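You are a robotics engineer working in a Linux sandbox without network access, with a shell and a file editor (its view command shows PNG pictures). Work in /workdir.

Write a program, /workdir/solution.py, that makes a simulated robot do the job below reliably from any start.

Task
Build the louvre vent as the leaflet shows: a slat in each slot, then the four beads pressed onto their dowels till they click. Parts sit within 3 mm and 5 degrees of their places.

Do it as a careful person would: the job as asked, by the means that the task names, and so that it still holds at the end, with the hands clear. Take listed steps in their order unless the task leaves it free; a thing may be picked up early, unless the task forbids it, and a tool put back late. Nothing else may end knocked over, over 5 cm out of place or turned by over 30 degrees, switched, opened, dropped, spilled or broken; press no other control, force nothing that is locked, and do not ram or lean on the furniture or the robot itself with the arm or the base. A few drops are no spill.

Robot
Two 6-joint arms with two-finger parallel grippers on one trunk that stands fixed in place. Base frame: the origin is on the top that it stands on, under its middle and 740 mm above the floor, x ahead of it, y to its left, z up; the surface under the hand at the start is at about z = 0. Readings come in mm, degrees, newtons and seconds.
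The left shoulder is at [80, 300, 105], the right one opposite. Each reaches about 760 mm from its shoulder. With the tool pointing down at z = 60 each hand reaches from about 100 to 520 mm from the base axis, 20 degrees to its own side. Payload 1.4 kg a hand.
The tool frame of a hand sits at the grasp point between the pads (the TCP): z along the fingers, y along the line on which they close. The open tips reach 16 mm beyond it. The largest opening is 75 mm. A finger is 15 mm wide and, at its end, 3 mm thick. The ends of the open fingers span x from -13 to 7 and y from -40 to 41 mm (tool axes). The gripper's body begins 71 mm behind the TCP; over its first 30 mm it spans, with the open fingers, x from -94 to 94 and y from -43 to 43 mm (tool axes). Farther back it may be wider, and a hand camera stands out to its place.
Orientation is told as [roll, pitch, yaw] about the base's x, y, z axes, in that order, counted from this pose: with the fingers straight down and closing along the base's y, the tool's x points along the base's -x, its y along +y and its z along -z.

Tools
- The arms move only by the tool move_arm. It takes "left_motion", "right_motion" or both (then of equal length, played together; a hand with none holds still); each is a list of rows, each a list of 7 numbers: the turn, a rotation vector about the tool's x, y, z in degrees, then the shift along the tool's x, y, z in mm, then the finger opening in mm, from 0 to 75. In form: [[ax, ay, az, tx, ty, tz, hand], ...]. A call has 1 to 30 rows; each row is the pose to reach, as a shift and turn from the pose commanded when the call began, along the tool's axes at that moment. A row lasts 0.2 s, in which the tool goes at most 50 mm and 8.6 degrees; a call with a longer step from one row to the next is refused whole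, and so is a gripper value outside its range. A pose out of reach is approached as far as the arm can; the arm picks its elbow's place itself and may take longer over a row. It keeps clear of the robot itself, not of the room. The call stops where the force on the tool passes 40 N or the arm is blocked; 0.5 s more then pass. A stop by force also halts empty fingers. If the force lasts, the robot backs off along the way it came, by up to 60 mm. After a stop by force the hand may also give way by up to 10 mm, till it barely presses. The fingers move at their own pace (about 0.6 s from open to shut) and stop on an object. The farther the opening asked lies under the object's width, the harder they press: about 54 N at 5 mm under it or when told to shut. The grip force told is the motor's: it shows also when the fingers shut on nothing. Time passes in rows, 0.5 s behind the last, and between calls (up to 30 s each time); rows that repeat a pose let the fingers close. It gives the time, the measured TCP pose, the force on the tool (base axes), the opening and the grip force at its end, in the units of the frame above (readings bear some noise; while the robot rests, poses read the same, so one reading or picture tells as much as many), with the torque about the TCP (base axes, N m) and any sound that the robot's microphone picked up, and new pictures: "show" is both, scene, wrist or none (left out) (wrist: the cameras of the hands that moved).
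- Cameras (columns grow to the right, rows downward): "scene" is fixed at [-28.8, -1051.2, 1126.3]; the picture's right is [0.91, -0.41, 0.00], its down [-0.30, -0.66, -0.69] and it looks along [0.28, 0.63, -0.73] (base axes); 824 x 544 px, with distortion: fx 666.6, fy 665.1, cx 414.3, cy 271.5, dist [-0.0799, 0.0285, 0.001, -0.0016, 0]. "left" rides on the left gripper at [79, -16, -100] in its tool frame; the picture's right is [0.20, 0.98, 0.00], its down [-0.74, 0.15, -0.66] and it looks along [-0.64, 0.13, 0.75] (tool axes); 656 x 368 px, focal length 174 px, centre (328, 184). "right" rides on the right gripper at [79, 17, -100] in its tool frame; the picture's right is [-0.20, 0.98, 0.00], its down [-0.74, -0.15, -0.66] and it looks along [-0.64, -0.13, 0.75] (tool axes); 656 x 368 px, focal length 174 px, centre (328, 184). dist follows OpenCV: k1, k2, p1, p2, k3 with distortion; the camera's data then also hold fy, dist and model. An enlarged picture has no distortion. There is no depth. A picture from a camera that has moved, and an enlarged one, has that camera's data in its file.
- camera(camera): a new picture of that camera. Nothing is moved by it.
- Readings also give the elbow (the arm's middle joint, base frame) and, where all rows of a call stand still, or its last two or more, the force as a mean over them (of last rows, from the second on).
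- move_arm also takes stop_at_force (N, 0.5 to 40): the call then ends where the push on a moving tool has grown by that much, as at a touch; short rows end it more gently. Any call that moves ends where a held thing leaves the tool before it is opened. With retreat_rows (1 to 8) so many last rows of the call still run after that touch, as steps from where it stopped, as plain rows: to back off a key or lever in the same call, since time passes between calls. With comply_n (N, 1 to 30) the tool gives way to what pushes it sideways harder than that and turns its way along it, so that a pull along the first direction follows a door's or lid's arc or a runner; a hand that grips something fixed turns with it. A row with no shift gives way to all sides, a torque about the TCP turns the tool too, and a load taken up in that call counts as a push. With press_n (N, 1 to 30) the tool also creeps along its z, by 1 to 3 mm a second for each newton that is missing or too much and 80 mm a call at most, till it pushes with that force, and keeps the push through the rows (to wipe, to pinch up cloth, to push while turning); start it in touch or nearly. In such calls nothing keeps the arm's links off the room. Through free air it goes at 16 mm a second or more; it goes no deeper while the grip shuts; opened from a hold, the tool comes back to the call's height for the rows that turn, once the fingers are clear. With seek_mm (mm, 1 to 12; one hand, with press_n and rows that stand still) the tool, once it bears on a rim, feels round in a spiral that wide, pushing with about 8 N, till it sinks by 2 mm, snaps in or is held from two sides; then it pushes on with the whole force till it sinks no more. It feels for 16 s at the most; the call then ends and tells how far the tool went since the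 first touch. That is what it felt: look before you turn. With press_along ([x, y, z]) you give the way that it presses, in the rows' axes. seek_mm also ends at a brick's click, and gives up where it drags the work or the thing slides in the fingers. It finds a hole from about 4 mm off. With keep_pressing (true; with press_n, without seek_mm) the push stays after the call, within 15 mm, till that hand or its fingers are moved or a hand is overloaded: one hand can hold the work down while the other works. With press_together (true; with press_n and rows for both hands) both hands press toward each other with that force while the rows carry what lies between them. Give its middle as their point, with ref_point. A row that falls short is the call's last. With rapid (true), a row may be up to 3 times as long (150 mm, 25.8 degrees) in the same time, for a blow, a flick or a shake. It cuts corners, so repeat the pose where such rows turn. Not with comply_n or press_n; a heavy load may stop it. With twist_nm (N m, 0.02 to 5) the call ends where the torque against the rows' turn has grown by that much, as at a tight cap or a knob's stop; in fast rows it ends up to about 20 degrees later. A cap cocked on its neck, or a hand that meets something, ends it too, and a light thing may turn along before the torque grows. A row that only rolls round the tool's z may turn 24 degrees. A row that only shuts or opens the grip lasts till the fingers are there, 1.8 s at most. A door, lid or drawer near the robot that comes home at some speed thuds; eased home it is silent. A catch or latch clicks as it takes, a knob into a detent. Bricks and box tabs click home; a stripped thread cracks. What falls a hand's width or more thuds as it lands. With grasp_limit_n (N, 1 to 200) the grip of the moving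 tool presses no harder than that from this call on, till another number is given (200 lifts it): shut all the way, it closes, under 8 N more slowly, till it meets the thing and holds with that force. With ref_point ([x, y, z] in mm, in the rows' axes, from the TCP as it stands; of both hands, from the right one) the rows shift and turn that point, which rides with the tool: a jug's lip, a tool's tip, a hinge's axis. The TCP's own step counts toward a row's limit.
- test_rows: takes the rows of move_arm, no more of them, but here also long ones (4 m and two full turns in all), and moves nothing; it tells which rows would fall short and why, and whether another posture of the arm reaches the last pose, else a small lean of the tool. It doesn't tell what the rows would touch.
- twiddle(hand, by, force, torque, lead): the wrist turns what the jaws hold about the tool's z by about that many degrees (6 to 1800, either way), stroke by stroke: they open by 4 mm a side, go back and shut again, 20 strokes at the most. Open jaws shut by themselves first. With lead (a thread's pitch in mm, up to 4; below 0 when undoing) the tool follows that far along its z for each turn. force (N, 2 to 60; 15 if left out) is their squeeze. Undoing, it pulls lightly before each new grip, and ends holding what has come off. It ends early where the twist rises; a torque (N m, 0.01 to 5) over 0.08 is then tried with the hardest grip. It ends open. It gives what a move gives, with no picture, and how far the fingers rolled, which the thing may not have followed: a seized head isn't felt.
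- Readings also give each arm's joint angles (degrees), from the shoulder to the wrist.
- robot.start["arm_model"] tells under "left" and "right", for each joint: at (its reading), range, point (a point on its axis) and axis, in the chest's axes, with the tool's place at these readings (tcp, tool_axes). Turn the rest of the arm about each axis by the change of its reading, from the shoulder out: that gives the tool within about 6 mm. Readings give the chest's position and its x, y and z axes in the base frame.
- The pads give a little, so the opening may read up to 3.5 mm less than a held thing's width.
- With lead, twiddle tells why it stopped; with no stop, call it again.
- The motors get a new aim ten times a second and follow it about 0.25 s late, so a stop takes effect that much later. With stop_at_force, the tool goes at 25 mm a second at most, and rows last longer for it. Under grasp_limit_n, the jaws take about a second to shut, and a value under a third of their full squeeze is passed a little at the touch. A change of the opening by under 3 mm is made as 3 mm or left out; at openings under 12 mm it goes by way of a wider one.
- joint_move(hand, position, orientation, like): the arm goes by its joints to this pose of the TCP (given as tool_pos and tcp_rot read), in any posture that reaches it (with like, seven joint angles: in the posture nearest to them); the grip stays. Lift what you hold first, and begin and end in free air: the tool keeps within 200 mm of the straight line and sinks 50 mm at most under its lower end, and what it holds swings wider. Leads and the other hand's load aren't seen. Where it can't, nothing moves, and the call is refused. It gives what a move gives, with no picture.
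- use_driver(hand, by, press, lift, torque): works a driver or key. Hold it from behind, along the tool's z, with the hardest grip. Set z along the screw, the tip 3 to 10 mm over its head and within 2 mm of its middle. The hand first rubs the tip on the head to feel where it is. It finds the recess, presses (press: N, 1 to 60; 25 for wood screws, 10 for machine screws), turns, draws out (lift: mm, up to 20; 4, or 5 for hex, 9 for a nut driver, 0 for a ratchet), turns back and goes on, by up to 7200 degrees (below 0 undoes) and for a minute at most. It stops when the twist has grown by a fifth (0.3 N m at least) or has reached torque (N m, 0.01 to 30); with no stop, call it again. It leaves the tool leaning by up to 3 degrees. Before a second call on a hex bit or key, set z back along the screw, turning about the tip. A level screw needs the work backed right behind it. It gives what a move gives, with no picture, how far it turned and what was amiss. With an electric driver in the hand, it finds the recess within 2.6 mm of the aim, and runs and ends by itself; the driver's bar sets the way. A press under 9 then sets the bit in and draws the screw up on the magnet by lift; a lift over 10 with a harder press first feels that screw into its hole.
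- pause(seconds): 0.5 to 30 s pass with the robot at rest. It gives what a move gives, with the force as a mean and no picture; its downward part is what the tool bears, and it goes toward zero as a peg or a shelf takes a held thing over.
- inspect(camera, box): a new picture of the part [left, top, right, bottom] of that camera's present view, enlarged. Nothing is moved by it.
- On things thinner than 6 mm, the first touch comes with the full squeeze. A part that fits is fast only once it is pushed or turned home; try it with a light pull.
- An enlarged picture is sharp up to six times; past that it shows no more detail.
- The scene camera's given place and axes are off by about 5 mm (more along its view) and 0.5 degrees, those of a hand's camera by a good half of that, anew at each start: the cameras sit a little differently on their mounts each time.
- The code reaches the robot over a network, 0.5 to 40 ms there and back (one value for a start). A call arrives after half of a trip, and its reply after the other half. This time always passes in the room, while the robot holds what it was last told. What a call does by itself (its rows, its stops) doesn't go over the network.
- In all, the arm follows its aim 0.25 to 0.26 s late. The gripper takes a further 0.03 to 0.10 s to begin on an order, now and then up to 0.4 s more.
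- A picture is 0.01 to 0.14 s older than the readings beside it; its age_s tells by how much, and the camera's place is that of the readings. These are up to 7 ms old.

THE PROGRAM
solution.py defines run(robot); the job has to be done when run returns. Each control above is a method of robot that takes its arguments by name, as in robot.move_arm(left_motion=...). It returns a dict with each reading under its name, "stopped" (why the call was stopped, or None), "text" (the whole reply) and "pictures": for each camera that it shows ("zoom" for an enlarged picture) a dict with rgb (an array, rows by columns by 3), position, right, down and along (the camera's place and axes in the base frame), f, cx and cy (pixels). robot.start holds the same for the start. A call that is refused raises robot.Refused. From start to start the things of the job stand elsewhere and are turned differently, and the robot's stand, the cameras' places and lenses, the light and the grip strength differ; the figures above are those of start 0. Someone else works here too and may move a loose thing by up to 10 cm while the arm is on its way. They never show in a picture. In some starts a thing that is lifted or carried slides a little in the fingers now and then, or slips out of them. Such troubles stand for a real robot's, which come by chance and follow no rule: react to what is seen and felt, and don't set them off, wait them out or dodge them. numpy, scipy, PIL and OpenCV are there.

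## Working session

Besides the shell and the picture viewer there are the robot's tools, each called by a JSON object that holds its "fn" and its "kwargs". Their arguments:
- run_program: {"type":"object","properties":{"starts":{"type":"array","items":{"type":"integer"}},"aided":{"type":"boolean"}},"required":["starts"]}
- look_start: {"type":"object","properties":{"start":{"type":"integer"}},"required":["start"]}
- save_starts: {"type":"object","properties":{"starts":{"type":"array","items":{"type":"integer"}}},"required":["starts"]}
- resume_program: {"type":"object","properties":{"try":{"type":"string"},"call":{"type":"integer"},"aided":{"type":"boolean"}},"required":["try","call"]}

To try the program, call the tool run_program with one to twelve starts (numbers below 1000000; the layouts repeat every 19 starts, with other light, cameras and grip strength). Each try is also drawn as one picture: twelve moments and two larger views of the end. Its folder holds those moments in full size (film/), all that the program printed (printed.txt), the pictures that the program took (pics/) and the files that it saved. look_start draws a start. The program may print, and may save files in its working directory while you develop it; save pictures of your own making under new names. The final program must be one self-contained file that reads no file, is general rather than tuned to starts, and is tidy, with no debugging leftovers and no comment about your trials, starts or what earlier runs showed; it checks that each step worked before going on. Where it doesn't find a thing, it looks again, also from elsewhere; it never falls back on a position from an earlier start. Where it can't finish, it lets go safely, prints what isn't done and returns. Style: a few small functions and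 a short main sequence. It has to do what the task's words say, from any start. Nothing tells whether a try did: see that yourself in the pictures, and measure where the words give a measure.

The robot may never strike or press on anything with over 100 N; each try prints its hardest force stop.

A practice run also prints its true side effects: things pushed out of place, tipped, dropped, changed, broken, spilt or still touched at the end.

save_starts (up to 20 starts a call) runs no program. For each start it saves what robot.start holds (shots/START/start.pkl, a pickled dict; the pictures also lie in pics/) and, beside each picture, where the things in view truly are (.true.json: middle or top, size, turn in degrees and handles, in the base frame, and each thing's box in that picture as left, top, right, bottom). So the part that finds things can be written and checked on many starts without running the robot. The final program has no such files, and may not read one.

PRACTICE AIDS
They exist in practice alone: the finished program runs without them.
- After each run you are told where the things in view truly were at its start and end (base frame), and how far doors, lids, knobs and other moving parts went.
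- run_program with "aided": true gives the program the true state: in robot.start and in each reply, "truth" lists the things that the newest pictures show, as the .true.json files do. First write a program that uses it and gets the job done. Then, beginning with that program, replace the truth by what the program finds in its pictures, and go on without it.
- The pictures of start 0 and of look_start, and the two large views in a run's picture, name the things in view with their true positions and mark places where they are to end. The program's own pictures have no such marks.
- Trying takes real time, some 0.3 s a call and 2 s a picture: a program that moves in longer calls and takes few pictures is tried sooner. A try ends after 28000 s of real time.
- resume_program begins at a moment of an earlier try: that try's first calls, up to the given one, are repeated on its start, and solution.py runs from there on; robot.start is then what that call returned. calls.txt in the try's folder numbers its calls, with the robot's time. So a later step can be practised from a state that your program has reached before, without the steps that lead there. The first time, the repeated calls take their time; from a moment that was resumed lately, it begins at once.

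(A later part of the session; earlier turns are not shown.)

{"fn": "run_program", "kwargs": {"starts": [136,57,62,66,69,96]}}

```text
start 136: the program ran to its end; ended at 1236 s after 634 calls; force stops 0; side effects: none; picture: runs/044_start136/film.png
truly, at the start (base frame, mm): louvre slat middle [241.0, 549.0, 28.0], turned -119.0 degrees; louvre slat middle [220.0, 512.0, 28.0], turned -119.0 degrees; louvre slat middle [199.0, 475.0, 28.0], turned -119.0 degrees; louvre slat middle [179.0, 439.0, 28.0], turned -119.0 degrees; louvre slat middle [158.0, 402.0, 28.0], turned -119.0 degrees; louvre slat middle [247.0, -153.0, 28.0], turned -87.0 degrees; louvre slat middle [249.0, -195.0, 28.0], turned -87.0 degrees; louvre slat middle [252.0, -237.0, 28.0], turned -87.0 degrees; louvre slat middle [254.0, -279.0, 28.0], turned -87.0 degrees; long bead middle [516.0, -38.0, 6.0], turned 93.0 degrees; short bead middle [467.0, 445.0, 6.0], turned 170.0 degrees; long bead middle [328.0, 153.0, 6.0], turned -74.0 degrees; short bead middle [442.0, -140.0, 6.0], turned -14.0 degrees; slat holder middle [250.0, -216.0, 11.0], turned -87.0 degrees; slat holder middle [199.0, 475.0, 11.0], turned -119.0 degrees; leaflet middle [662.0, 152.0, 133.0], turned -93.0 degrees
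truly, at the end (base frame, mm): louvre slat middle [335.0, 288.0, 20.0], turned -90.0 degrees; louvre slat middle [335.0, 220.0, 20.0], turned -90.0 degrees; louvre slat middle [335.0, 152.0, 20.0], turned -90.0 degrees; louvre slat middle [335.0, 186.0, 20.0], turned -90.0 degrees; louvre slat middle [335.0, 254.0, 20.0], turned -90.0 degrees; louvre slat middle [335.0, 16.0, 20.0], turned -90.0 degrees; louvre slat middle [335.0, 50.0, 20.0], turned -90.0 degrees; louvre slat middle [335.0, 84.0, 20.0], turned -90.0 degrees; louvre slat middle [335.0, 118.0, 20.0], turned -90.0 degrees; long bead middle [258.0, 150.0, 46.0], turned 90.0 degrees; short bead middle [335.0, 327.0, 46.0], turned 90.0 degrees; long bead middle [411.0, 150.0, 46.0], turned -90.0 degrees; short bead middle [335.0, -27.0, 46.0], turned -90.0 degrees; slat holder middle [201.0, 479.0, 11.0], turned -120.0 degrees; slat holder middle [251.0, -215.0, 11.0], turned -87.0 degrees
634 1399

start 57: the program ran to its end; ended at 1289 s after 662 calls; force stops 0; side effects: none; picture: runs/044_start57/film.png
truly, at the start (base frame, mm): louvre slat middle [365.0, 315.0, 28.0], turned -91.0 degrees; louvre slat middle [364.0, 273.0, 28.0], turned -91.0 degrees; louvre slat middle [364.0, 231.0, 28.0], turned -91.0 degrees; louvre slat middle [363.0, 189.0, 28.0], turned -91.0 degrees; louvre slat middle [362.0, 147.0, 28.0], turned -91.0 degrees; louvre slat middle [217.0, -371.0, 28.0], turned -110.0 degrees; louvre slat middle [203.0, -411.0, 28.0], turned -110.0 degrees; louvre slat middle [189.0, -450.0, 28.0], turned -110.0 degrees; louvre slat middle [175.0, -490.0, 28.0], turned -110.0 degrees; long bead middle [481.0, -157.0, 6.0], turned -88.0 degrees; short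 bead middle [595.0, 226.0, 6.0], turned 28.0 degrees; long bead middle [533.0, -150.0, 6.0], turned -90.0 degrees; short bead middle [507.0, -510.0, 6.0], turned -51.0 degrees; slat holder middle [364.0, 231.0, 11.0], turned -91.0 degrees; slat holder middle [196.0, -430.0, 11.0], turned -110.0 degrees
truly, at the end (base frame, mm): louvre slat middle [335.0, -12.0, 20.0], turned 90.0 degrees; louvre slat middle [335.0, -46.0, 20.0], turned 90.0 degrees; louvre slat middle [335.0, -80.0, 20.0], turned 90.0 degrees; louvre slat middle [335.0, -114.0, 20.0], turned 90.0 degrees; louvre slat middle [335.0, -148.0, 20.0], turned 90.0 degrees; louvre slat middle [335.0, -250.0, 20.0], turned -90.0 degrees; louvre slat middle [335.0, -216.0, 20.0], turned -90.0 degrees; louvre slat middle [335.0, -284.0, 20.0], turned -90.0 degrees; louvre slat middle [335.0, -182.0, 20.0], turned -90.0 degrees; long bead middle [412.0, -150.0, 46.0], turned -90.0 degrees; short bead middle [335.0, 27.0, 46.0], turned 90.0 degrees; long bead middle [259.0, -150.0, 46.0], turned -90.0 degrees; short bead middle [335.0, -327.0, 46.0], turned -90.0 degrees; slat holder middle [195.0, -432.0, 11.0], turned -111.0 degrees; slat holder middle [364.0, 231.0, 11.0], turned -91.0 degrees
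c501 Trying again: the long bead is not where it was
662 1349

start 62: the program ran to its end; ended at 1240 s after 637 calls; force stops 0; side effects: none; picture: runs/044_start62/film.png
truly, at the start (base frame, mm): louvre slat middle [335.0, 222.0, 28.0], turned -106.0 degrees; louvre slat middle [323.0, 182.0, 28.0], turned -106.0 degrees; louvre slat middle [312.0, 141.0, 28.0], turned -106.0 degrees; louvre slat middle [300.0, 101.0, 28.0], turned -106.0 degrees; louvre slat middle [289.0, 61.0, 28.0], turned -106.0 degrees; louvre slat middle [177.0, -521.0, 28.0], turned -63.0 degrees; louvre slat middle [196.0, -558.0, 28.0], turned -63.0 degrees; louvre slat middle [215.0, -595.0, 28.0], turned -63.0 degrees; louvre slat middle [234.0, -633.0, 28.0], turned -63.0 degrees; long bead middle [475.0, -151.0, 6.0], turned -94.0 degrees; short bead middle [550.0, 173.0, 6.0], turned -137.0 degrees; long bead middle [533.0, -250.0, 6.0], turned -90.0 degrees; short bead middle [505.0, -569.0, 6.0], turned 72.0 degrees; slat holder middle [312.0, 141.0, 11.0], turned -106.0 degrees; leaflet middle [665.0, -260.0, 133.0], turned -91.0 degrees; slat holder middle [205.0, -577.0, 11.0], turned -63.0 degrees
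truly, at the end (base frame, mm): louvre slat middle [335.0, -112.0, 20.0], turned 90.0 degrees; louvre slat middle [335.0, -146.0, 20.0], turned 90.0 degrees; louvre slat middle [334.0, -180.0, 20.0], turned 90.0 degrees; louvre slat middle [335.0, -214.0, 20.0], turned -90.0 degrees; louvre slat middle [335.0, -248.0, 20.0], turned -90.0 degrees; louvre slat middle [335.0, -384.0, 20.0], turned -90.0 degrees; louvre slat middle [335.0, -350.0, 20.0], turned -90.0 degrees; louvre slat middle [335.0, -316.0, 20.0], turned -90.0 degrees; louvre slat middle [335.0, -282.0, 20.0], turned -90.0 degrees; long bead middle [411.0, -250.0, 46.0], turned -90.0 degrees; short bead middle [335.0, -73.0, 46.0], turned -90.0 degrees; long bead middle [258.0, -250.0, 46.0], turned -90.0 degrees; short bead middle [335.0, -427.0, 46.0], turned 90.0 degrees; slat holder middle [207.0, -579.0, 11.0], turned -63.0 degrees
637 1430

start 66: the program ran to its end; ended at 1221 s after 655 calls; force stops 0; side effects: none; picture: runs/044_start66/film.png
truly, at the start (base frame, mm): louvre slat middle [299.0, 420.0, 28.0], turned -101.0 degrees; louvre slat middle [292.0, 379.0, 28.0], turned -101.0 degrees; louvre slat middle [284.0, 337.0, 28.0], turned -101.0 degrees; louvre slat middle [276.0, 296.0, 28.0], turned -101.0 degrees; louvre slat middle [268.0, 255.0, 28.0], turned -101.0 degrees; louvre slat middle [245.0, -345.0, 28.0], turned -99.0 degrees; louvre slat middle [238.0, -386.0, 28.0], turned -99.0 degrees; louvre slat middle [231.0, -428.0, 28.0], turned -99.0 degrees; louvre slat middle [224.0, -469.0, 28.0], turned -99.0 degrees; long bead middle [481.0, -30.0, 6.0], turned -91.0 degrees; short bead middle [462.0, 295.0, 6.0], turned -60.0 degrees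; long bead middle [532.0, -111.0, 6.0], turned -91.0 degrees; short bead middle [503.0, -354.0, 6.0], turned 119.0 degrees; slat holder middle [284.0, 337.0, 11.0], turned -101.0 degrees; slat holder middle [234.0, -407.0, 11.0], turned -99.0 degrees; leaflet middle [666.0, -51.0, 133.0], turned -89.0 degrees
truly, at the end (base frame, mm): louvre slat middle [335.0, 88.0, 20.0], turned -90.0 degrees; louvre slat middle [335.0, 54.0, 20.0], turned 90.0 degrees; louvre slat middle [335.0, 20.0, 20.0], turned -90.0 degrees; louvre slat middle [335.0, -14.0, 20.0], turned 90.0 degrees; louvre slat middle [335.0, -48.0, 20.0], turned -90.0 degrees; louvre slat middle [335.0, -184.0, 20.0], turned -90.0 degrees; louvre slat middle [335.0, -150.0, 20.0], turned -90.0 degrees; louvre slat middle [335.0, -116.0, 20.0], turned -90.0 degrees; louvre slat middle [335.0, -82.0, 20.0], turned -90.0 degrees; long bead middle [412.0, -50.0, 46.0], turned -90.0 degrees; short bead middle [335.0, 127.0, 46.0], turned -90.0 degrees; long bead middle [259.0, -50.0, 46.0], turned -90.0 degrees; short bead middle [335.0, -227.0, 46.0], turned 90.0 degrees; slat holder middle [234.0, -408.0, 11.0], turned -99.0 degrees; slat holder middle [284.0, 339.0, 11.0], turned -101.0 degrees
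655 1336

start 69: the program ran to its end; ended at 969 s after 573 calls; force stops 0; side effects: none; picture: runs/044_start69/film.png
truly, at the start (base frame, mm): louvre slat middle [234.0, 227.0, 28.0], turned -82.0 degrees; louvre slat middle [240.0, 186.0, 28.0], turned -82.0 degrees; louvre slat middle [246.0, 144.0, 28.0], turned -82.0 degrees; louvre slat middle [252.0, 103.0, 28.0], turned -82.0 degrees; louvre slat middle [258.0, 61.0, 28.0], turned -82.0 degrees; louvre slat middle [274.0, -480.0, 28.0], turned -107.0 degrees; louvre slat middle [262.0, -520.0, 28.0], turned -107.0 degrees; louvre slat middle [250.0, -560.0, 28.0], turned -107.0 degrees; louvre slat middle [238.0, -601.0, 28.0], turned -107.0 degrees; long bead middle [425.0, -164.0, 6.0], turned -94.0 degrees; short bead middle [270.0, 331.0, 6.0], turned 81.0 degrees; long bead middle [483.0, -216.0, 6.0], turned -90.0 degrees; short bead middle [517.0, -470.0, 6.0], turned -101.0 degrees; leaflet middle [620.0, -206.0, 133.0], turned -89.0 degrees; slat holder middle [246.0, 144.0, 11.0], turned -82.0 degrees; slat holder middle [256.0, -540.0, 11.0], turned -107.0 degrees
truly, at the end (base frame, mm): louvre slat middle [285.0, -62.0, 20.0], turned 90.0 degrees; louvre slat middle [285.0, -96.0, 20.0], turned 90.0 degrees; louvre slat middle [285.0, -130.0, 20.0], turned 90.0 degrees; louvre slat middle [285.0, -164.0, 20.0], turned -90.0 degrees; louvre slat middle [285.0, -198.0, 20.0], turned -90.0 degrees; louvre slat middle [285.0, -334.0, 20.0], turned -90.0 degrees; louvre slat middle [285.0, -300.0, 20.0], turned -90.0 degrees; louvre slat middle [285.0, -266.0, 20.0], turned -90.0 degrees; louvre slat middle [285.0, -232.0, 20.0], turned -90.0 degrees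; long bead middle [361.0, -200.0, 46.0], turned -90.0 degrees; short bead middle [285.0, -23.0, 46.0], turned 90.0 degrees; long bead middle [209.0, -200.0, 46.0], turned -90.0 degrees; short bead middle [285.0, -377.0, 46.0], turned -90.0 degrees; slat holder middle [255.0, -544.0, 11.0], turned -107.0 degrees; slat holder middle [246.0, 147.0, 11.0], turned -82.0 degrees
573 1102

start 96: the program ran to its end; ended at 1255 s after 648 calls; force stops 0; side effects: none; picture: runs/044_start96/film.png
truly, at the start (base frame, mm): louvre slat middle [233.0, 278.0, 28.0], turned -96.0 degrees; louvre slat middle [228.0, 236.0, 28.0], turned -96.0 degrees; louvre slat middle [224.0, 194.0, 28.0], turned -96.0 degrees; louvre slat middle [219.0, 152.0, 28.0], turned -96.0 degrees; louvre slat middle [214.0, 111.0, 28.0], turned -96.0 degrees; louvre slat middle [129.0, -451.0, 28.0], turned -79.0 degrees; louvre slat middle [137.0, -492.0, 28.0], turned -79.0 degrees; louvre slat middle [144.0, -533.0, 28.0], turned -79.0 degrees; louvre slat middle [152.0, -575.0, 28.0], turned -79.0 degrees; long bead middle [351.0, -5.0, 6.0], turned -89.0 degrees; short bead middle [437.0, 268.0, 6.0], turned 0.0 degrees; long bead middle [418.0, -200.0, 6.0], turned -94.0 degrees; short bead middle [321.0, -597.0, 6.0], turned 7.0 degrees; leaflet middle [567.0, -248.0, 133.0], turned -92.0 degrees; slat holder middle [224.0, 194.0, 11.0], turned -96.0 degrees; slat holder middle [140.0, -513.0, 11.0], turned -79.0 degrees
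truly, at the end (base frame, mm): louvre slat middle [235.0, -12.0, 20.0], turned 90.0 degrees; louvre slat middle [235.0, -46.0, 20.0], turned 90.0 degrees; louvre slat middle [235.0, -80.0, 20.0], turned 90.0 degrees; louvre slat middle [235.0, -114.0, 20.0], turned 90.0 degrees; louvre slat middle [235.0, -148.0, 20.0], turned 90.0 degrees; louvre slat middle [235.0, -284.0, 20.0], turned -90.0 degrees; louvre slat middle [235.0, -250.0, 20.0], turned -90.0 degrees; louvre slat middle [235.0, -216.0, 20.0], turned -90.0 degrees; louvre slat middle [235.0, -182.0, 20.0], turned 90.0 degrees; long bead middle [158.0, -150.0, 46.0], turned -90.0 degrees; short bead middle [235.0, 27.0, 46.0], turned 90.0 degrees; long bead middle [312.0, -150.0, 46.0], turned -90.0 degrees; short bead middle [235.0, -327.0, 46.0], turned 90.0 degrees; slat holder middle [141.0, -516.0, 11.0], turned -79.0 degrees; slat holder middle [224.0, 194.0, 11.0], turned -97.0 degrees
648 1410
```

```bash
cd /workdir; for f in dev/exp5.py dev/exp6.py dev/exp7.py dev/exp8.py dev/hook.py; do echo "=== $f"; cat $f; done; cat dev/p/g_bench.py
```

```text
=== dev/exp5.py
import os; os.environ['OMP_NUM_THREADS']='1'
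import sys; sys.path.insert(0,'/workdir/dev')
from hook import *
S=build(); globals().update({k:v for k,v in S.__dict__.items() if not k.startswith('__')})
def run(robot):
    b=Bench(robot); S.Holder=lambda n:Thing(SLAT); sv=S.survey; S.survey=lambda b,*a:sv(b,*a) if a else None
    get_bearings(b); b.lost=[]; F=b.frame; out=[]; seats=seats_in(F.pose); rng=np.random.default_rng(1); f=open('log.txt','w')
    for k in (0,2,4,6,8,9,10,11,12):
        seat=seats[k]; seat=seat._replace(pose=seat.pose@along(EZ,20)); G,c0=grips_of(seat.shape)
        cs=[placing(b,a,seat.shape,G,seat)+c0[:,None] for a in b.arms]; i,g,al=np.unravel_index(np.argmin(cs),np.shape(cs)); a=b.arms[i]; grip=G[g]@seat.shape.alike[al]
        park(b,b.other(a)); T=lambda h:seat.pose@along(EZ,seat.entry+h)@inv(grip); ends=seat.shape.half*[(-.8,0,-1),(.8,0,-1)]
        def off():
            o=apply(inv(seat.pose)@a.tool()@grip,ends)-ends; return np.array([o[0,0],o[0,1],o[1,1]])
        def look():
            o=off(); a.see(a.view(),F,[]); return np.r_[o,off()]
        for mode in 'BC':
            travel(b,a,along(EZ,60)@pose(rng.normal(size=3)*(15,15,0))@T(25),5); travel(b,a,T(25)); rec=[look()]
            for h in(12,4):
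                a.slide(T(h),20) if mode=='B' else a.settle(T(h)); rec.append(look())
            a.slide(T(-3),20); rec.append(look()); out.append((k,a.side,mode,np.array(rec))); print(k,a.side,mode,*[r.round(1) for r in rec[1:]],file=f,flush=True)
    pickle.dump(out,open('o.pkl','wb'))
=== dev/exp6.py
import os; os.environ['OMP_NUM_THREADS']='1'
import sys; sys.path.insert(0,'/workdir/dev')
from hook import *
cv2.setNumThreads(1)
S=build()
def run(robot):
    R,st=hook(S,robot,keep=False); S.print=lambda *a:S.log('PRINT',*a)
    b=S.Bench(R); S.get_bearings(b); rng=np.random.default_rng(int(abs(robot.start['left_tool_pos'][0])*10)); seats=S.seats_in(b.frame.pose); N=[0]
    def snap(tag,part):
        c=part.pose[:3,3].copy(); arm=b.arms[int(c[1]<0)]; out=dict(tag=tag,shape=part.shape.name,last=part.pose,views=[],truth={})
        for turn in (0,0,0),(0,0,70*arm.sign),(0,0,-70*arm.sign):
            try: S.look_at(b,arm,(c[0],c[1],20),turn,120)
            except S.Trouble: continue
            r=R.inspect(camera=arm.side,box=[0,0,656,368]); p=r['pictures']['zoom']; v=S.View(p); arm.see(v,b.frame,b.around(arm,b.frame),.6)
            out['views'].append(({k:(cv2.imencode('.png',x)[1] if k=='rgb' else x) for k,x in p.items()},arm.tool()@arm.eye,arm.hiders([])))
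            T=r['truth']; T=T['things'] if isinstance(T,dict) else T
            for t in T: out['truth'][t['name'],tuple(t['centre'])]=t
        out['things']=[(t.shape.name,t.shape.edges,t.shape.solids,t.pose) for t in b.things]
        pickle.dump(out,open(f'drop{N[0]}.pkl','wb')); N[0]+=1
    def tp(c):
        T=st['last']['truth']; T=T['things'] if isinstance(T,dict) else T
        return [(t['centre'],t['yaw']) for t in T if 'bead' in t['name'] and np.linalg.norm(np.array(t['centre'][:2])-c[:2])<110]
    far=max([t for t in b.loose if 'bead' in t.shape.name],key=lambda t:min(np.linalg.norm((t.pose-a.foot)[:3,3]) for a in b.arms))
    try:
        c=far.pose[:3,3].copy(); print('drag',far.shape.name,S.twist(far.pose).round()); S.drag(b,far); print(' meant',S.twist(far.pose).round()); S.survey(b); print(' found',S.twist(far.pose).round(),far in b.loose)
    except S.Trouble as e: print('drag failed',e)
    k=0
    for n,mode in enumerate(['seat','lift','seat','way','lift','over','seat','way','lift','way','over']):
        seat=seats[k] if n<9 else seats[9 if n==9 else 11]
        try:
            if mode=='seat': S.fill(b,seat,2); k+=1; continue
            arm,source,part,grip=S.plan_pick(b,b.arms,[t for t in b.loose if any(p.shape is seat.shape for p in t.parts())],seat)
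            S.park(b,b.other(arm)); S.travel(b,arm,part.pose@S.inv(grip)@S.along(S.EZ,-50),S.gap_for(part.shape,grip)); h=S.inv(source.pose)@part.pose; S.sight(b,arm,source); part.pose=source.pose@h
            S.close_in(b,arm,source,part,grip)
            if part is not source: source.give(part); b.loose.append(part)
            arm.slide(S.along(S.EZ,rng.uniform(18,50) if mode=='lift' else 50)@arm.tool())
            if mode=='way':
                goal=arm.solve(S.pose((*(seat.pose[:2,3]*.6+part.pose[:2,3]*.4),110),(0,0,rng.uniform(-30,30)))@S.DOWN); W=S.plan_way(b,arm,goal.clip(S.LIMITS[0]+3,S.LIMITS[1]-3)); arm.play(W[:int(len(W)*rng.uniform(.3,1))+1])
            if mode=='over':
                arm=S.regrip(b,arm,seat); S.travel(b,arm,S.hand_at(seat,arm.grip,*seat.stages[0]))
            arm.load=None; arm.fingers(arm.opening+6); b.loose.remove(part); arm.slide(S.along(S.EZ,30)@arm.tool()); snap(mode,part)
        except S.Trouble as e:
            print(n,mode,e)
            for a in b.arms:
                if a.load:
                    if a.load in b.loose: b.loose.remove(a.load)
                    a.load=None; a.fingers(40)
    print(st['calls'],round(time.time()-st['t0']))
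=== dev/exp7.py
exec(open('/workdir/dev/exp4.py').read().replace('def run(','def run0('))
def run(robot):
    rng=np.random.default_rng(int(time.time()*1000)%10**6); orig=S.Arm.play; T=dict(load=None,n=0,left=5,drag=set())
    def play(self,postures,gap=None,**o):
        if self.load:
            if T['load'] is not self.load or T['n']==-99:
                T['load']=self.load; T['n']=(1 if rng.random()<.45 else rng.integers(2,14)) if rng.random()<.35 and T['left'] else -100
            T['n']-=1
            if T['n']==0:
                T['left']-=1; T['n']=-99; load=self.load; self.load=None; k=rng.integers(len(postures)//3+1,len(postures)+1)
                orig(self,postures[:k],gap,**o); orig(self,[self.aim]*2,self.opening+6); self.load=load
                S.print('DROP',load.shape.name,sys._getframe(1).f_code.co_name,sys._getframe(2).f_code.co_name,(self.tool()@self.grip)[:3,3].round())
                return orig(self,[self.aim]*2,0)
        return orig(self,postures,gap,**o)
    S.Arm.play=play; pp=S.plan_pick
    def plan_pick(b,arms,sources,seat):
        if seat.shape is not S.SLAT and seat.shape.name not in T['drag']: T['drag'].add(seat.shape.name); raise S.NoGrip('test')
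        return pp(b,arms,sources,seat)
    S.plan_pick=plan_pick; fd=S.Bench.find
    def find(b,t,M,d):
        if t.stray: S.print('found',t.shape.name,(M-t.pose)[:3,3].round(),'z',M[2,3].round(),'up',M[2,:3].round(1),sys._getframe(1).f_code.co_name)
        fd(b,t,M,d)
    S.Bench.find=find
    run0(robot)
=== dev/exp8.py
exec(open('/workdir/dev/exp4.py').read().replace('def run(','def run0('))
globals().update({k:v for k,v in S.__dict__.items() if not k.startswith('__') and k not in('run','drag')})
def mv(bench,part,shift):
    cost,arm,tool=plan_touch(bench,pose(part.pose[:3,3]+6*EZ),shift*.4)
    if np.isinf(cost): return print('no mv')
    with fingertips_at(bench,arm,tool): arm.play(arm.solve(along(shift,np.linspace(0,1,12))@along(EZ,-21)@tool),stop_at_force=25)
def run(robot):
    R,st=hook(S,robot); b=Bench(R); S.print=lambda *a:(S.log('PRINT',*a),print(f"c{st['calls']}",*a)); S.get_bearings(b)
    A,B=sorted((t for t in b.loose if t.shape is LONG_BEAD),key=lambda t:norm((t.pose-b.frame.pose)[:2,3]))
    rel=apply(inv(b.frame.pose),A.pose[:3,3]); u=b.frame.pose[:3,0]*np.sign(rel[0])
    mv(b,A,-u*(abs(rel[0])-107+16)); mv(b,B,B.pose[:3,0]*75)
    for seat in seats_in(b.frame.pose)[9:11]: S.fill(b,seat)
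    S.wind_up(b)
=== dev/hook.py
from dbg import *
import traceback
def hook(S,robot,keep=True):
    """Logs everything to log.txt; keeps each fit in ov/."""
    os.makedirs('ov',exist_ok=True); st=dict(n=0,calls=0,t0=time.time(),pic=0,depth=0); loc=S.locate; V=S.View.__init__; f=open('log.txt','w')
    def log(*a): print(f"c{st['calls']}",' '*st['depth'],*a,file=f,flush=True)
    S.log=log
    def vinit(s,p):
        V(s,p); st['pic']+=1; s.id=st['pic']
        if keep: pickle.dump({k:(cv2.imencode('.png',v)[1] if k=='rgb' else v) for k,v in p.items()},open(f"ov/p{s.id}.pkl",'wb'))
    S.View.__init__=vinit
    def locate(view,shape,M,doubt,hiders):
        s,x,c=out=loc(view,shape,M,doubt,hiders); st['n']+=1; who=sys._getframe(1).f_code.co_name
        if who!='sightings' or s>.7: log(f"L{st['n']} p{view.id} {who} {shape.name} {s:.2f}",' '.join(f'{v:.1f}' for v in x),*(['@',np.round((view.camera@M)[:2,3])] if who=='sightings' else []))
        if keep and (who!='sightings' or s>.7): pickle.dump((view.id,shape.name,getattr(shape,'patterns',None) and [tuple(p) for p in shape.patterns],shape.edges if shape.name in('hand','holder','frame') else None,shape.solids,M,doubt,list(hiders),out),open(f"ov/{st['n']}.pkl",'wb'))
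        return out
    S.locate=locate
    def desc(a):
        if isinstance(a,S.Arm): return a.side
        if isinstance(a,S.Thing): return f'{a.shape.name}@{np.round(a.pose[:3,3]).astype(int).tolist()}'
        if isinstance(a,S.Seat): return f'seat {a.shape.name}@{np.round(a.pose[:3,3]).astype(int).tolist()}'
        if isinstance(a,np.ndarray) and a.shape==(4,4): return str(np.round(S.twist(a)).astype(int).tolist())
        if isinstance(a,np.ndarray) and a.size<8: return str(np.round(a,1).tolist()).replace(' ','')
        if isinstance(a,tuple): return ' '.join(map(desc,a))
        if isinstance(a,(float,np.floating)): return f'{a:.2f}'
        if isinstance(a,(bool,np.bool_,int,str)): return str(a)
        return ''
    def wrap(name,res):
        fn=getattr(S,name,None)
        if not fn: return
        def g(*a,**k):
            if not res: log('>',name,*filter(None,map(desc,a)),f't{time.time()-st["t0"]:.0f}'); st['depth']+=1
            try: r=fn(*a,**k)
            except S.Trouble as e:
                if not getattr(e,'told',0): log('!! TROUBLE',name,e); e.told=1
                raise
            finally:
                if not res: st['depth']-=1
            if res and sys._getframe(1).f_code.co_name!='<genexpr>': log('=',name,desc(r),*([desc(a[1])] if name=='search' else []))
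            return r
        setattr(S,name,g)
    for n in 'take hand_over offer calibrate press fill drag set_aside sink_slat click_bead overview hunt slot_in peg_on wind_up'.split(): wrap(n,False)
    for n in 'plan_pick plan_meeting misfit plan_drag'.split(): wrap(n,True)
    class R:
        start=robot.start; Refused=robot.Refused
        def __getattr__(s,k):
            fn=getattr(robot,k)
            def g(**kw):
                r=fn(**kw); st['calls']+=1; st['last']=r
                if r.get('stopped'): log('STOP',r['stopped'][:110])
                for l in r['text'].split('\n'):
                    if any(w in l.lower() for w in('short','reach','hear')): log('TXT',l[:200])
                if k=='move_arm':
                    side='left' if 'left_motion' in kw else 'right'; F=np.array(r[side+'_wrist_force'])
                    if np.linalg.norm(F)>18: log('F',side,F)
                    if sys._getframe(2).f_code.co_name=='fingers' and kw[side+'_motion'][-1][6]==0: log('SHUT',side,r[side+'_opening'],r[side+'_grasp_force'],F)
                return r
            return g
    return R(),st


# ---------------------------------------------------------------- getting about and finding things

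LYING = spread(8, 8, .3, .3, .3, 2)
LOOKOUTS = [(x, s * y) for x, y in ((250, 600), (300, 120), (480, 400), (300, 380), (480, 120)) for s in SIDES]


class Bench:
    """The arms and what is known of the things: those in place, those found elsewhere and those to be looked for."""

    def __init__(self, robot):
        self.robot, self.sounds = robot, []
        self.arms = [Arm(robot, "left", 1, self.sounds), Arm(robot, "right", -1, self.sounds)]
        self.frame, self.fixed, self.loose, self.lost = None, [], [], []
        self.whim = 0  # how much chance goes into the plans, so that one that failed isn't simply repeated

    @property
    def things(self):
        return self.fixed + self.loose

    @property
    def clicked(self):
        """Whether the part being fitted has clicked in, and hasn't popped out since."""
        return bool(self.sounds) and self.sounds[-1] != "pop"

    def other(self, arm):
        return self.arms[arm is self.arms[0]]

    def around(self, arm, *skip):
        """All that may hide something from this arm's camera."""
        other = self.other(arm)
        return [t for t in self.things if t not in skip] + [Thing(hand_shape(round(other.opening)), other.tool())]

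    def lose(self, thing):
        if thing in self.loose:
            self.loose.remove(thing)
            self.lost.append(thing)
            thing.stray = not isinstance(thing, Holder)

    def find(self, thing, M, doubt):
        thing.pose, thing.doubt = M, doubt
        self.lost.remove(thing)
        self.loose.append(thing)


def travel(bench, arm, goal, gap=None):
    """Goes to a posture or a tool pose through free air."""
    goal = arm.solve(goal) if goal.ndim > 1 else goal
    if abs(goal - arm.aim).max() > 2 and arm.play(plan_way(bench, arm, goal), gap)["stopped"]:
        raise Trouble(f"the {arm.side} arm was stopped on its way")


def park(bench, arm, heading=85):
    travel(bench, arm, np.array([heading * arm.sign, -8, 105, 78, 0, 0]))


def look_at(bench, arm, point, turn=(0, 0, 0), distance=90):
    park(bench, bench.other(arm))
    travel(bench, arm, plan_look(bench, arm, point, turn, distance), 18)


def snapshot(bench, arm):
    """A hand's picture with its camera's pose, which the frame corrects if it shows."""
    view = arm.view()
    arm.see(view, bench.frame, bench.around(arm, bench.frame), least=.6)
    return view, arm.tool() @ arm.eye


def overview(bench, place):
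    """Pictures, each with its camera's pose: the scene with the arms parked, or with one hand looking down on a place."""
    pictures = []
    with contextlib.suppress(Trouble):
        if place is None:
            for arm in bench.arms:
                park(bench, arm)
        else:
            arm = bench.arms[int(place[1] < 0)]
            look_at(bench, arm, (*place, 0), (0, 0, 0), 170)
            pictures = [snapshot(bench, arm)] if bench.frame else []
    view = View(bench.robot.inspect(camera="scene", box=[0, 0, 824, 544])["pictures"]["zoom"])
    return pictures + [(view, view.camera)]


def vacant(bench, shape, M):
    """Whether no known thing already stands there."""
    points = apply(M, shape.edges["at"][::4] * .8)[:, None]
    return (clearance(points, [s for t in bench.things for s in t.solids] + FIXTURES[1:]) < 0).mean() < .2


def sightings(bench, thing, view, camera):
    """Where in a picture the thing may be resting on the bench: for each place a score, a pose and its doubt."""
    hiders = placed(inv(camera), [s for t in bench.things for s in t.solids])
    yaws = np.degrees(np.arctan2(thing.pose[1, 0], thing.pose[0, 0])) + np.arange(-90, 90, 2.5)
    for pattern in thing.shape.patterns:
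        own, rest = carried(inv(pattern.rest)), pattern.rest
        doubt = own @ spread(pattern.slack, pattern.slack, 2 + pattern.slack / 5, .4, .4, 1.5) @ own.T
        for M in [M for M in spots(view, camera, pattern, yaws) if vacant(bench, thing.shape, M @ rest)][:7]:
            score, x, _ = locate(view, thing.shape, inv(camera) @ M @ rest, doubt, hiders)
            M = M @ untwist(inv(own) @ x * (1, 1, 0, 0, 0, 1)) @ rest
            Y = apply(inv(camera) @ M, thing.shape.edges["at"])
            yield score * view.shows(Y).mean() * min(1, 1.6 * (first_hit(Y, hiders) > 1).mean()), M, own @ LYING @ own.T


def hunt(bench, part, near, *likely):
    """Looks at a place from three sides, to find a part there however it has landed."""
    arm, shots, pictures = bench.arms[int(near[1, 3] < 0)], [], []
    for yaw in np.add((0, 70, -70), 25 * bench.whim):
        look_at(bench, arm, (*near[:2, 3], 20), (0, 0, (yaw + 105) % 210 - 105), 120)
        (view, camera), hiders = snapshot(bench, arm), arm.hiders(bench.things)
        known = np.concatenate([visible(view, t.shape, inv(camera) @ t.pose, hiders)[1] for t in bench.things])
        shots.append((view, camera, hiders))
        pictures.append((view, camera, *clues(view, known, hiders)))
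    solids = FIXTURES + [s for t in bench.things for s in t.solids]
    fits = [locate_in_all(part.shape, M, shots) for M in [*likely, *landings(part.shape, near, pictures, solids)]]
    fits = [(score + .025 * M[2, 2], M) for score, M in fits if score > .6 and lies_free(part.shape, M, solids)]
    if fits:
        bench.find(part, max(fits, key=lambda fit: fit[0])[1], spread(2, 2, 2, 2, 1, 1))
    return bool(fits)


def apart(found, count):
    """The poses of the best sightings that each lie at a place of their own."""
    return [found[i][1] for i in distinct(np.array([M[:2, 3] / 80 for _, M, _ in found]), count)]


def scan(bench, thing, pictures, visited):
    """Looks for a thing till it shows clearly: from above where it seems to be, then all over. Gives the sightings, best first."""
    found = []
    for k, picture in enumerate(pictures, 1):
        found = sorted([*found, *sightings(bench, thing, *picture)], key=lambda sighting: -sighting[0])
        if found and found[0][0] > thing.shape.sure:
            break
        hints = [M[:2, 3] for M in apart([sighting for sighting in found if sighting[0] > .4], 3)] + LOOKOUTS
        places = [place for place in hints if all(norm(np.subtract(place, old)) > 90 for old in visited)]
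        if k == len(pictures) and places:
            visited.append(places[0])
            pictures += overview(bench, places[0])
    return found


def survey(bench):
    """Looks for the lost things. Those that don't show clearly get the likeliest places that the others leave."""
    pictures, visited, unsure = overview(bench, None) if bench.lost else [], [], []
    for thing in list(bench.lost):
        found = scan(bench, thing, pictures, visited)
        if found and found[0][0] > thing.shape.sure and not thing.stray:
            bench.find(thing, *found[0][1:])
        else:
            unsure.append((thing, found))
    for thing, found in unsure:
        found = [sighting for sighting in found if vacant(bench, thing.shape, sighting[1])]
        if thing.stray:
            any(hunt(bench, thing, M, M) for M in apart(found, 4))
        elif found and found[0][0] > .7 * thing.shape.sure:
            bench.find(thing, *found[0][1:])


def search(bench, seat):
    """Looks for all that is lost. A part that has gone astray may lie in the way, so it isn't given up at once."""
    for part in [t for t in bench.lost if t.stray]:
        hunt(bench, part, part.pose, seat.pose)
    survey(bench)
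    for part in bench.lost:
        if part.stray and bench.whim < 4:
            raise Trouble(f"the lost {part.shape.name} isn't found")


def find_fingers(bench, arm):
    """Finds out how a hand's camera truly sits against its fingers, with another background if they don't show clearly."""
    M, mount, fits = inv(arm.eye), carried(arm.eye) @ spread(6, 6, 6, .5, .5, .5) @ carried(arm.eye).T, []
    for heading in 85, 20, 50, 5, 70:
        park(bench, arm, heading)
        fits.append(locate(arm.view((164, 130, 492, 314)), hand_shape(round(arm.opening, 1)), M, mount, []))
        score, x, _ = max(fits, key=lambda fit: fit[0])
        if score > .85 - .05 * len(fits):
            arm.eye = inv(M @ untwist(x))
            return
    raise Trouble(f"the {arm.side} hand's camera doesn't make out its fingers")


def calibrate(bench, arm, frame):
    """Looks at the frame from several sides, so that the arm learns where it truly is, and which way the slots slant."""
    scores = []
    for turn in itertools.islice(itertools.cycle([(0, 0, 0), (30, 0, 0), (0, -15, -70 * arm.sign), (-20, -20, 30 * arm.sign)]), 8):
        look_at(bench, arm, apply(frame.pose, (0, 50 * arm.sign, FRAME_TOP)), turn)
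        view, others = arm.view(), bench.around(arm, frame)
        if not bench.frame:
            frame.pose = max(frame.pose @ about(EZ, [0, 180]), key=lambda M: copy.copy(arm).see(view, Thing(FRAME, M, frame.doubt), others))
        scores.append(arm.see(view, frame, others, least=.6))
        bench.frame = frame if any(scores) else bench.frame
        if np.count_nonzero(scores) == 3:
            return
    raise Trouble(f"the {arm.side} hand's camera doesn't make out the frame")


def get_bearings(bench):
    """Finds the frame and the leaflet, calibrates the arms and finds the parts."""
    for arm in bench.arms:
        arm.slide(along(EZ, 15) @ arm.tool(), gap=50)
        find_fingers(bench, arm)
    frame = Thing(FRAME)
    bench.lost = [Thing(LEAFLET), frame]
    survey(bench)
    if frame in bench.lost:
        raise Trouble("the frame is not to be seen")
    bench.fixed, bench.loose = bench.loose, []
    frame.doubt = 0 * LYING
    for arm in sorted(bench.arms, key=lambda arm: norm(arm.foot - frame.pose)):
        calibrate(bench, arm, frame)
    bench.lost = [Holder(5), Holder(4)] + [Thing(shape) for shape in (LONG_BEAD, LONG_BEAD, SHORT_BEAD, SHORT_BEAD)]
    survey(bench)
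```

```bash
cd /workdir; ls runs/043_start136; cat runs/043_start136/printed.txt; wc -l runs/043_start136/calls.txt; sed -n 470,760p runs/043_start136/calls.txt | cut -c1-150 | head -300
```

```text
calls.txt
film
film.png
pics
printed.txt
solution.py
Trying again: the long bead slipped out of the fingers
Trying again: the long bead doesn't go home
Trying again: the long bead doesn't go home
Trying again: the long bead doesn't go home
Trying again: the long bead is not where it was
830 runs/043_start136/calls.txt
470 903.7 s move_arm
471 904.5 s move_arm
472 904.5 s inspect
473 906.5 s move_arm
474 907.6 s move_arm
475 914.8 s move_arm
476 914.8 s inspect
477 922.3 s move_arm
478 924.8 s move_arm
479 924.8 s inspect
480 927.1 s move_arm
481 929.0 s move_arm
482 930.9 s move_arm
483 934.6 s move_arm
484 935.9 s move_arm
485 942.9 s move_arm
486 947.4 s move_arm
487 954.0 s move_arm
488 957.3 s move_arm
489 957.4 s inspect
490 958.9 s move_arm
491 958.9 s inspect
492 962.4 s move_arm
493 964.1 s move_arm
494 966.0 s move_arm
495 967.9 s move_arm
496 970.1 s move_arm
497 971.4 s move_arm
498 972.9 s move_arm
499 972.9 s inspect
500 975.8 s move_arm
501 982.3 s move_arm
502 986.1 s move_arm
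503 992.9 s move_arm
504 992.9 s inspect
505 995.7 s move_arm
506 995.7 s inspect
507 1003.1 s move_arm
508 1004.2 s move_arm
509 1004.2 s inspect
510 1031.0 s move_arm
511 1032.4 s move_arm
512 1038.9 s move_arm
513 1041.9 s move_arm
514 1041.9 s inspect
515 1044.5 s move_arm
516 1045.6 s move_arm
517 1045.6 s inspect
518 1049.3 s move_arm
519 1052.9 s move_arm
520 1056.6 s move_arm
521 1058.2 s move_arm
522 1060.1 s move_arm
523 1062.1 s move_arm
524 1064.0 s move_arm
525 1065.3 s move_arm
526 1066.9 s move_arm
527 1066.9 s inspect
528 1073.4 s move_arm
529 1073.4 s inspect
530 1077.5 s move_arm
531 1080.8 s move_arm
532 1080.8 s inspect
533 1084.3 s move_arm
534 1087.7 s move_arm
535 1087.7 s inspect
536 1090.6 s move_arm
537 1094.0 s move_arm
538 1094.0 s inspect
539 1097.2 s move_arm
540 1097.9 s move_arm
541 1098.8 s move_arm
542 1099.5 s move_arm
543 1100.4 s move_arm
544 1101.1 s move_arm
545 1101.8 s move_arm
546 1102.7 s move_arm
547 1103.6 s move_arm
548 1104.3 s move_arm
549 1104.4 s inspect
550 1108.1 s move_arm
551 1109.2 s move_arm
552 1115.7 s move_arm
553 1115.8 s inspect
554 1123.7 s move_arm
555 1126.4 s move_arm
556 1133.2 s move_arm
557 1134.2 s move_arm
558 1134.2 s inspect
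559 1136.5 s move_arm
560 1138.5 s move_arm
561 1140.4 s move_arm
562 1143.1 s move_arm
563 1144.4 s move_arm
564 1149.5 s move_arm
565 1149.5 s inspect
566 1152.2 s move_arm
567 1152.2 s inspect
568 1154.1 s move_arm
569 1156.1 s move_arm
570 1158.1 s move_arm
571 1161.7 s move_arm
572 1163.0 s move_arm
573 1165.7 s move_arm
574 1165.7 s inspect
575 1169.7 s move_arm
576 1169.7 s inspect
577 1172.1 s move_arm
578 1174.1 s move_arm
579 1176.1 s move_arm
580 1178.0 s move_arm
581 1182.5 s move_arm
582 1183.8 s move_arm
583 1186.7 s move_arm
584 1186.7 s inspect
585 1195.3 s move_arm
586 1196.6 s move_arm
587 1196.6 s inspect
588 1202.7 s move_arm
589 1202.8 s inspect
590 1235.0 s move_arm
591 1235.0 s inspect
592 1243.0 s move_arm
593 1244.7 s move_arm
594 1244.7 s inspect
595 1247.1 s move_arm
596 1249.1 s move_arm
597 1251.0 s move_arm
598 1254.1 s move_arm
599 1255.5 s move_arm
600 1263.0 s move_arm
601 1264.8 s move_arm
602 1264.8 s inspect
603 1271.5 s move_arm
604 1271.5 s inspect
605 1273.8 s move_arm
606 1275.7 s move_arm
607 1277.6 s move_arm
608 1281.2 s move_arm
609 1282.5 s move_arm
610 1288.8 s move_arm
611 1288.8 s inspect
612 1293.5 s move_arm
613 1293.5 s inspect
614 1296.0 s move_arm
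615 1297.9 s move_arm
616 1299.8 s move_arm
617 1304.1 s move_arm
618 1305.4 s move_arm
619 1308.8 s move_arm
620 1308.8 s inspect
621 1317.2 s move_arm
622 1319.1 s move_arm
623 1319.1 s inspect
624 1325.2 s move_arm
625 1325.2 s inspect
626 1355.1 s move_arm
627 1355.1 s inspect
628 1357.6 s move_arm
629 1357.6 s inspect
630 1359.5 s move_arm
631 1361.5 s move_arm
632 1363.4 s move_arm
633 1366.5 s move_arm
634 1367.9 s move_arm
635 1370.9 s move_arm
636 1370.9 s inspect
637 1376.3 s move_arm
638 1376.3 s inspect
639 1378.7 s move_arm
640 1380.6 s move_arm
641 1382.5 s move_arm
642 1384.5 s move_arm
643 1388.2 s move_arm
644 1389.5 s move_arm
645 1394.6 s move_arm
646 1394.6 s inspect
647 1400.8 s move_arm
648 1400.8 s inspect
649 1403.1 s move_arm
650 1405.1 s move_arm
651 1407.0 s move_arm
652 1411.1 s move_arm
653 1412.4 s move_arm
654 1415.0 s move_arm
655 1415.0 s inspect
656 1422.9 s move_arm
657 1422.9 s inspect
658 1428.5 s move_arm
659 1428.5 s inspect
660 1461.9 s move_arm
661 1463.3 s move_arm
662 1469.9 s move_arm
663 1472.6 s move_arm
664 1472.6 s inspect
665 1474.1 s move_arm
666 1474.2 s inspect
667 1477.7 s move_arm
668 1481.0 s move_arm
669 1482.7 s move_arm
670 1484.6 s move_arm
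671 1485.9 s move_arm
672 1487.4 s move_arm
673 1487.5 s inspect
674 1495.6 s move_arm
675 1497.5 s move_arm
676 1497.5 s inspect
677 1505.7 s move_arm
678 1512.0 s move_arm
679 1512.0 s inspect
680 1513.3 s move_arm
681 1513.3 s inspect
682 1518.6 s move_arm
683 1518.7 s inspect
684 1521.9 s move_arm
685 1521.9 s inspect
686 1523.2 s move_arm
687 1523.2 s inspect
688 1526.3 s move_arm
689 1529.3 s move_arm
690 1532.2 s move_arm
691 1533.8 s move_arm
692 1535.7 s move_arm
693 1537.3 s move_arm
694 1538.6 s move_arm
695 1539.7 s move_arm
696 1546.3 s move_arm
697 1548.2 s move_arm
698 1548.2 s inspect
699 1555.5 s move_arm
700 1556.9 s move_arm
701 1556.9 s inspect
702 1559.4 s move_arm
703 1562.5 s move_arm
704 1562.6 s inspect
705 1564.2 s move_arm
706 1567.4 s move_arm
707 1567.4 s inspect
708 1568.4 s move_arm
709 1571.5 s move_arm
710 1571.6 s inspect
711 1572.6 s move_arm
712 1575.7 s move_arm
713 1575.7 s inspect
714 1576.7 s move_arm
715 1579.9 s move_arm
716 1579.9 s inspect
717 1581.3 s move_arm
718 1582.0 s move_arm
719 1583.0 s move_arm
720 1583.9 s move_arm
721 1584.6 s move_arm
722 1585.3 s move_arm
723 1586.1 s move_arm
724 1586.8 s move_arm
725 1587.5 s move_arm
726 1588.5 s move_arm
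727 1588.5 s inspect
728 1590.5 s move_arm
729 1591.7 s move_arm
730 1598.5 s move_arm
731 1598.5 s inspect
732 1601.7 s move_arm
733 1601.7 s inspect
734 1603.7 s move_arm
735 1605.6 s move_arm
736 1608.8 s move_arm
737 1610.1 s move_arm
738 1617.2 s move_arm
739 1618.6 s move_arm
740 1625.2 s move_arm
741 1628.1 s move_arm
742 1628.1 s inspect
743 1629.6 s move_arm
744 1629.6 s inspect
745 1633.1 s move_arm
746 1636.4 s move_arm
747 1638.1 s move_arm
748 1640.0 s move_arm
749 1641.3 s move_arm
750 1643.1 s move_arm
751 1643.1 s inspect
752 1650.1 s move_arm
753 1650.1 s inspect
754 1652.6 s move_arm
755 1655.8 s move_arm
756 1658.9 s move_arm
757 1662.0 s move_arm
758 1662.0 s inspect
759 1663.8 s move_arm
760 1666.9 s move_arm
```

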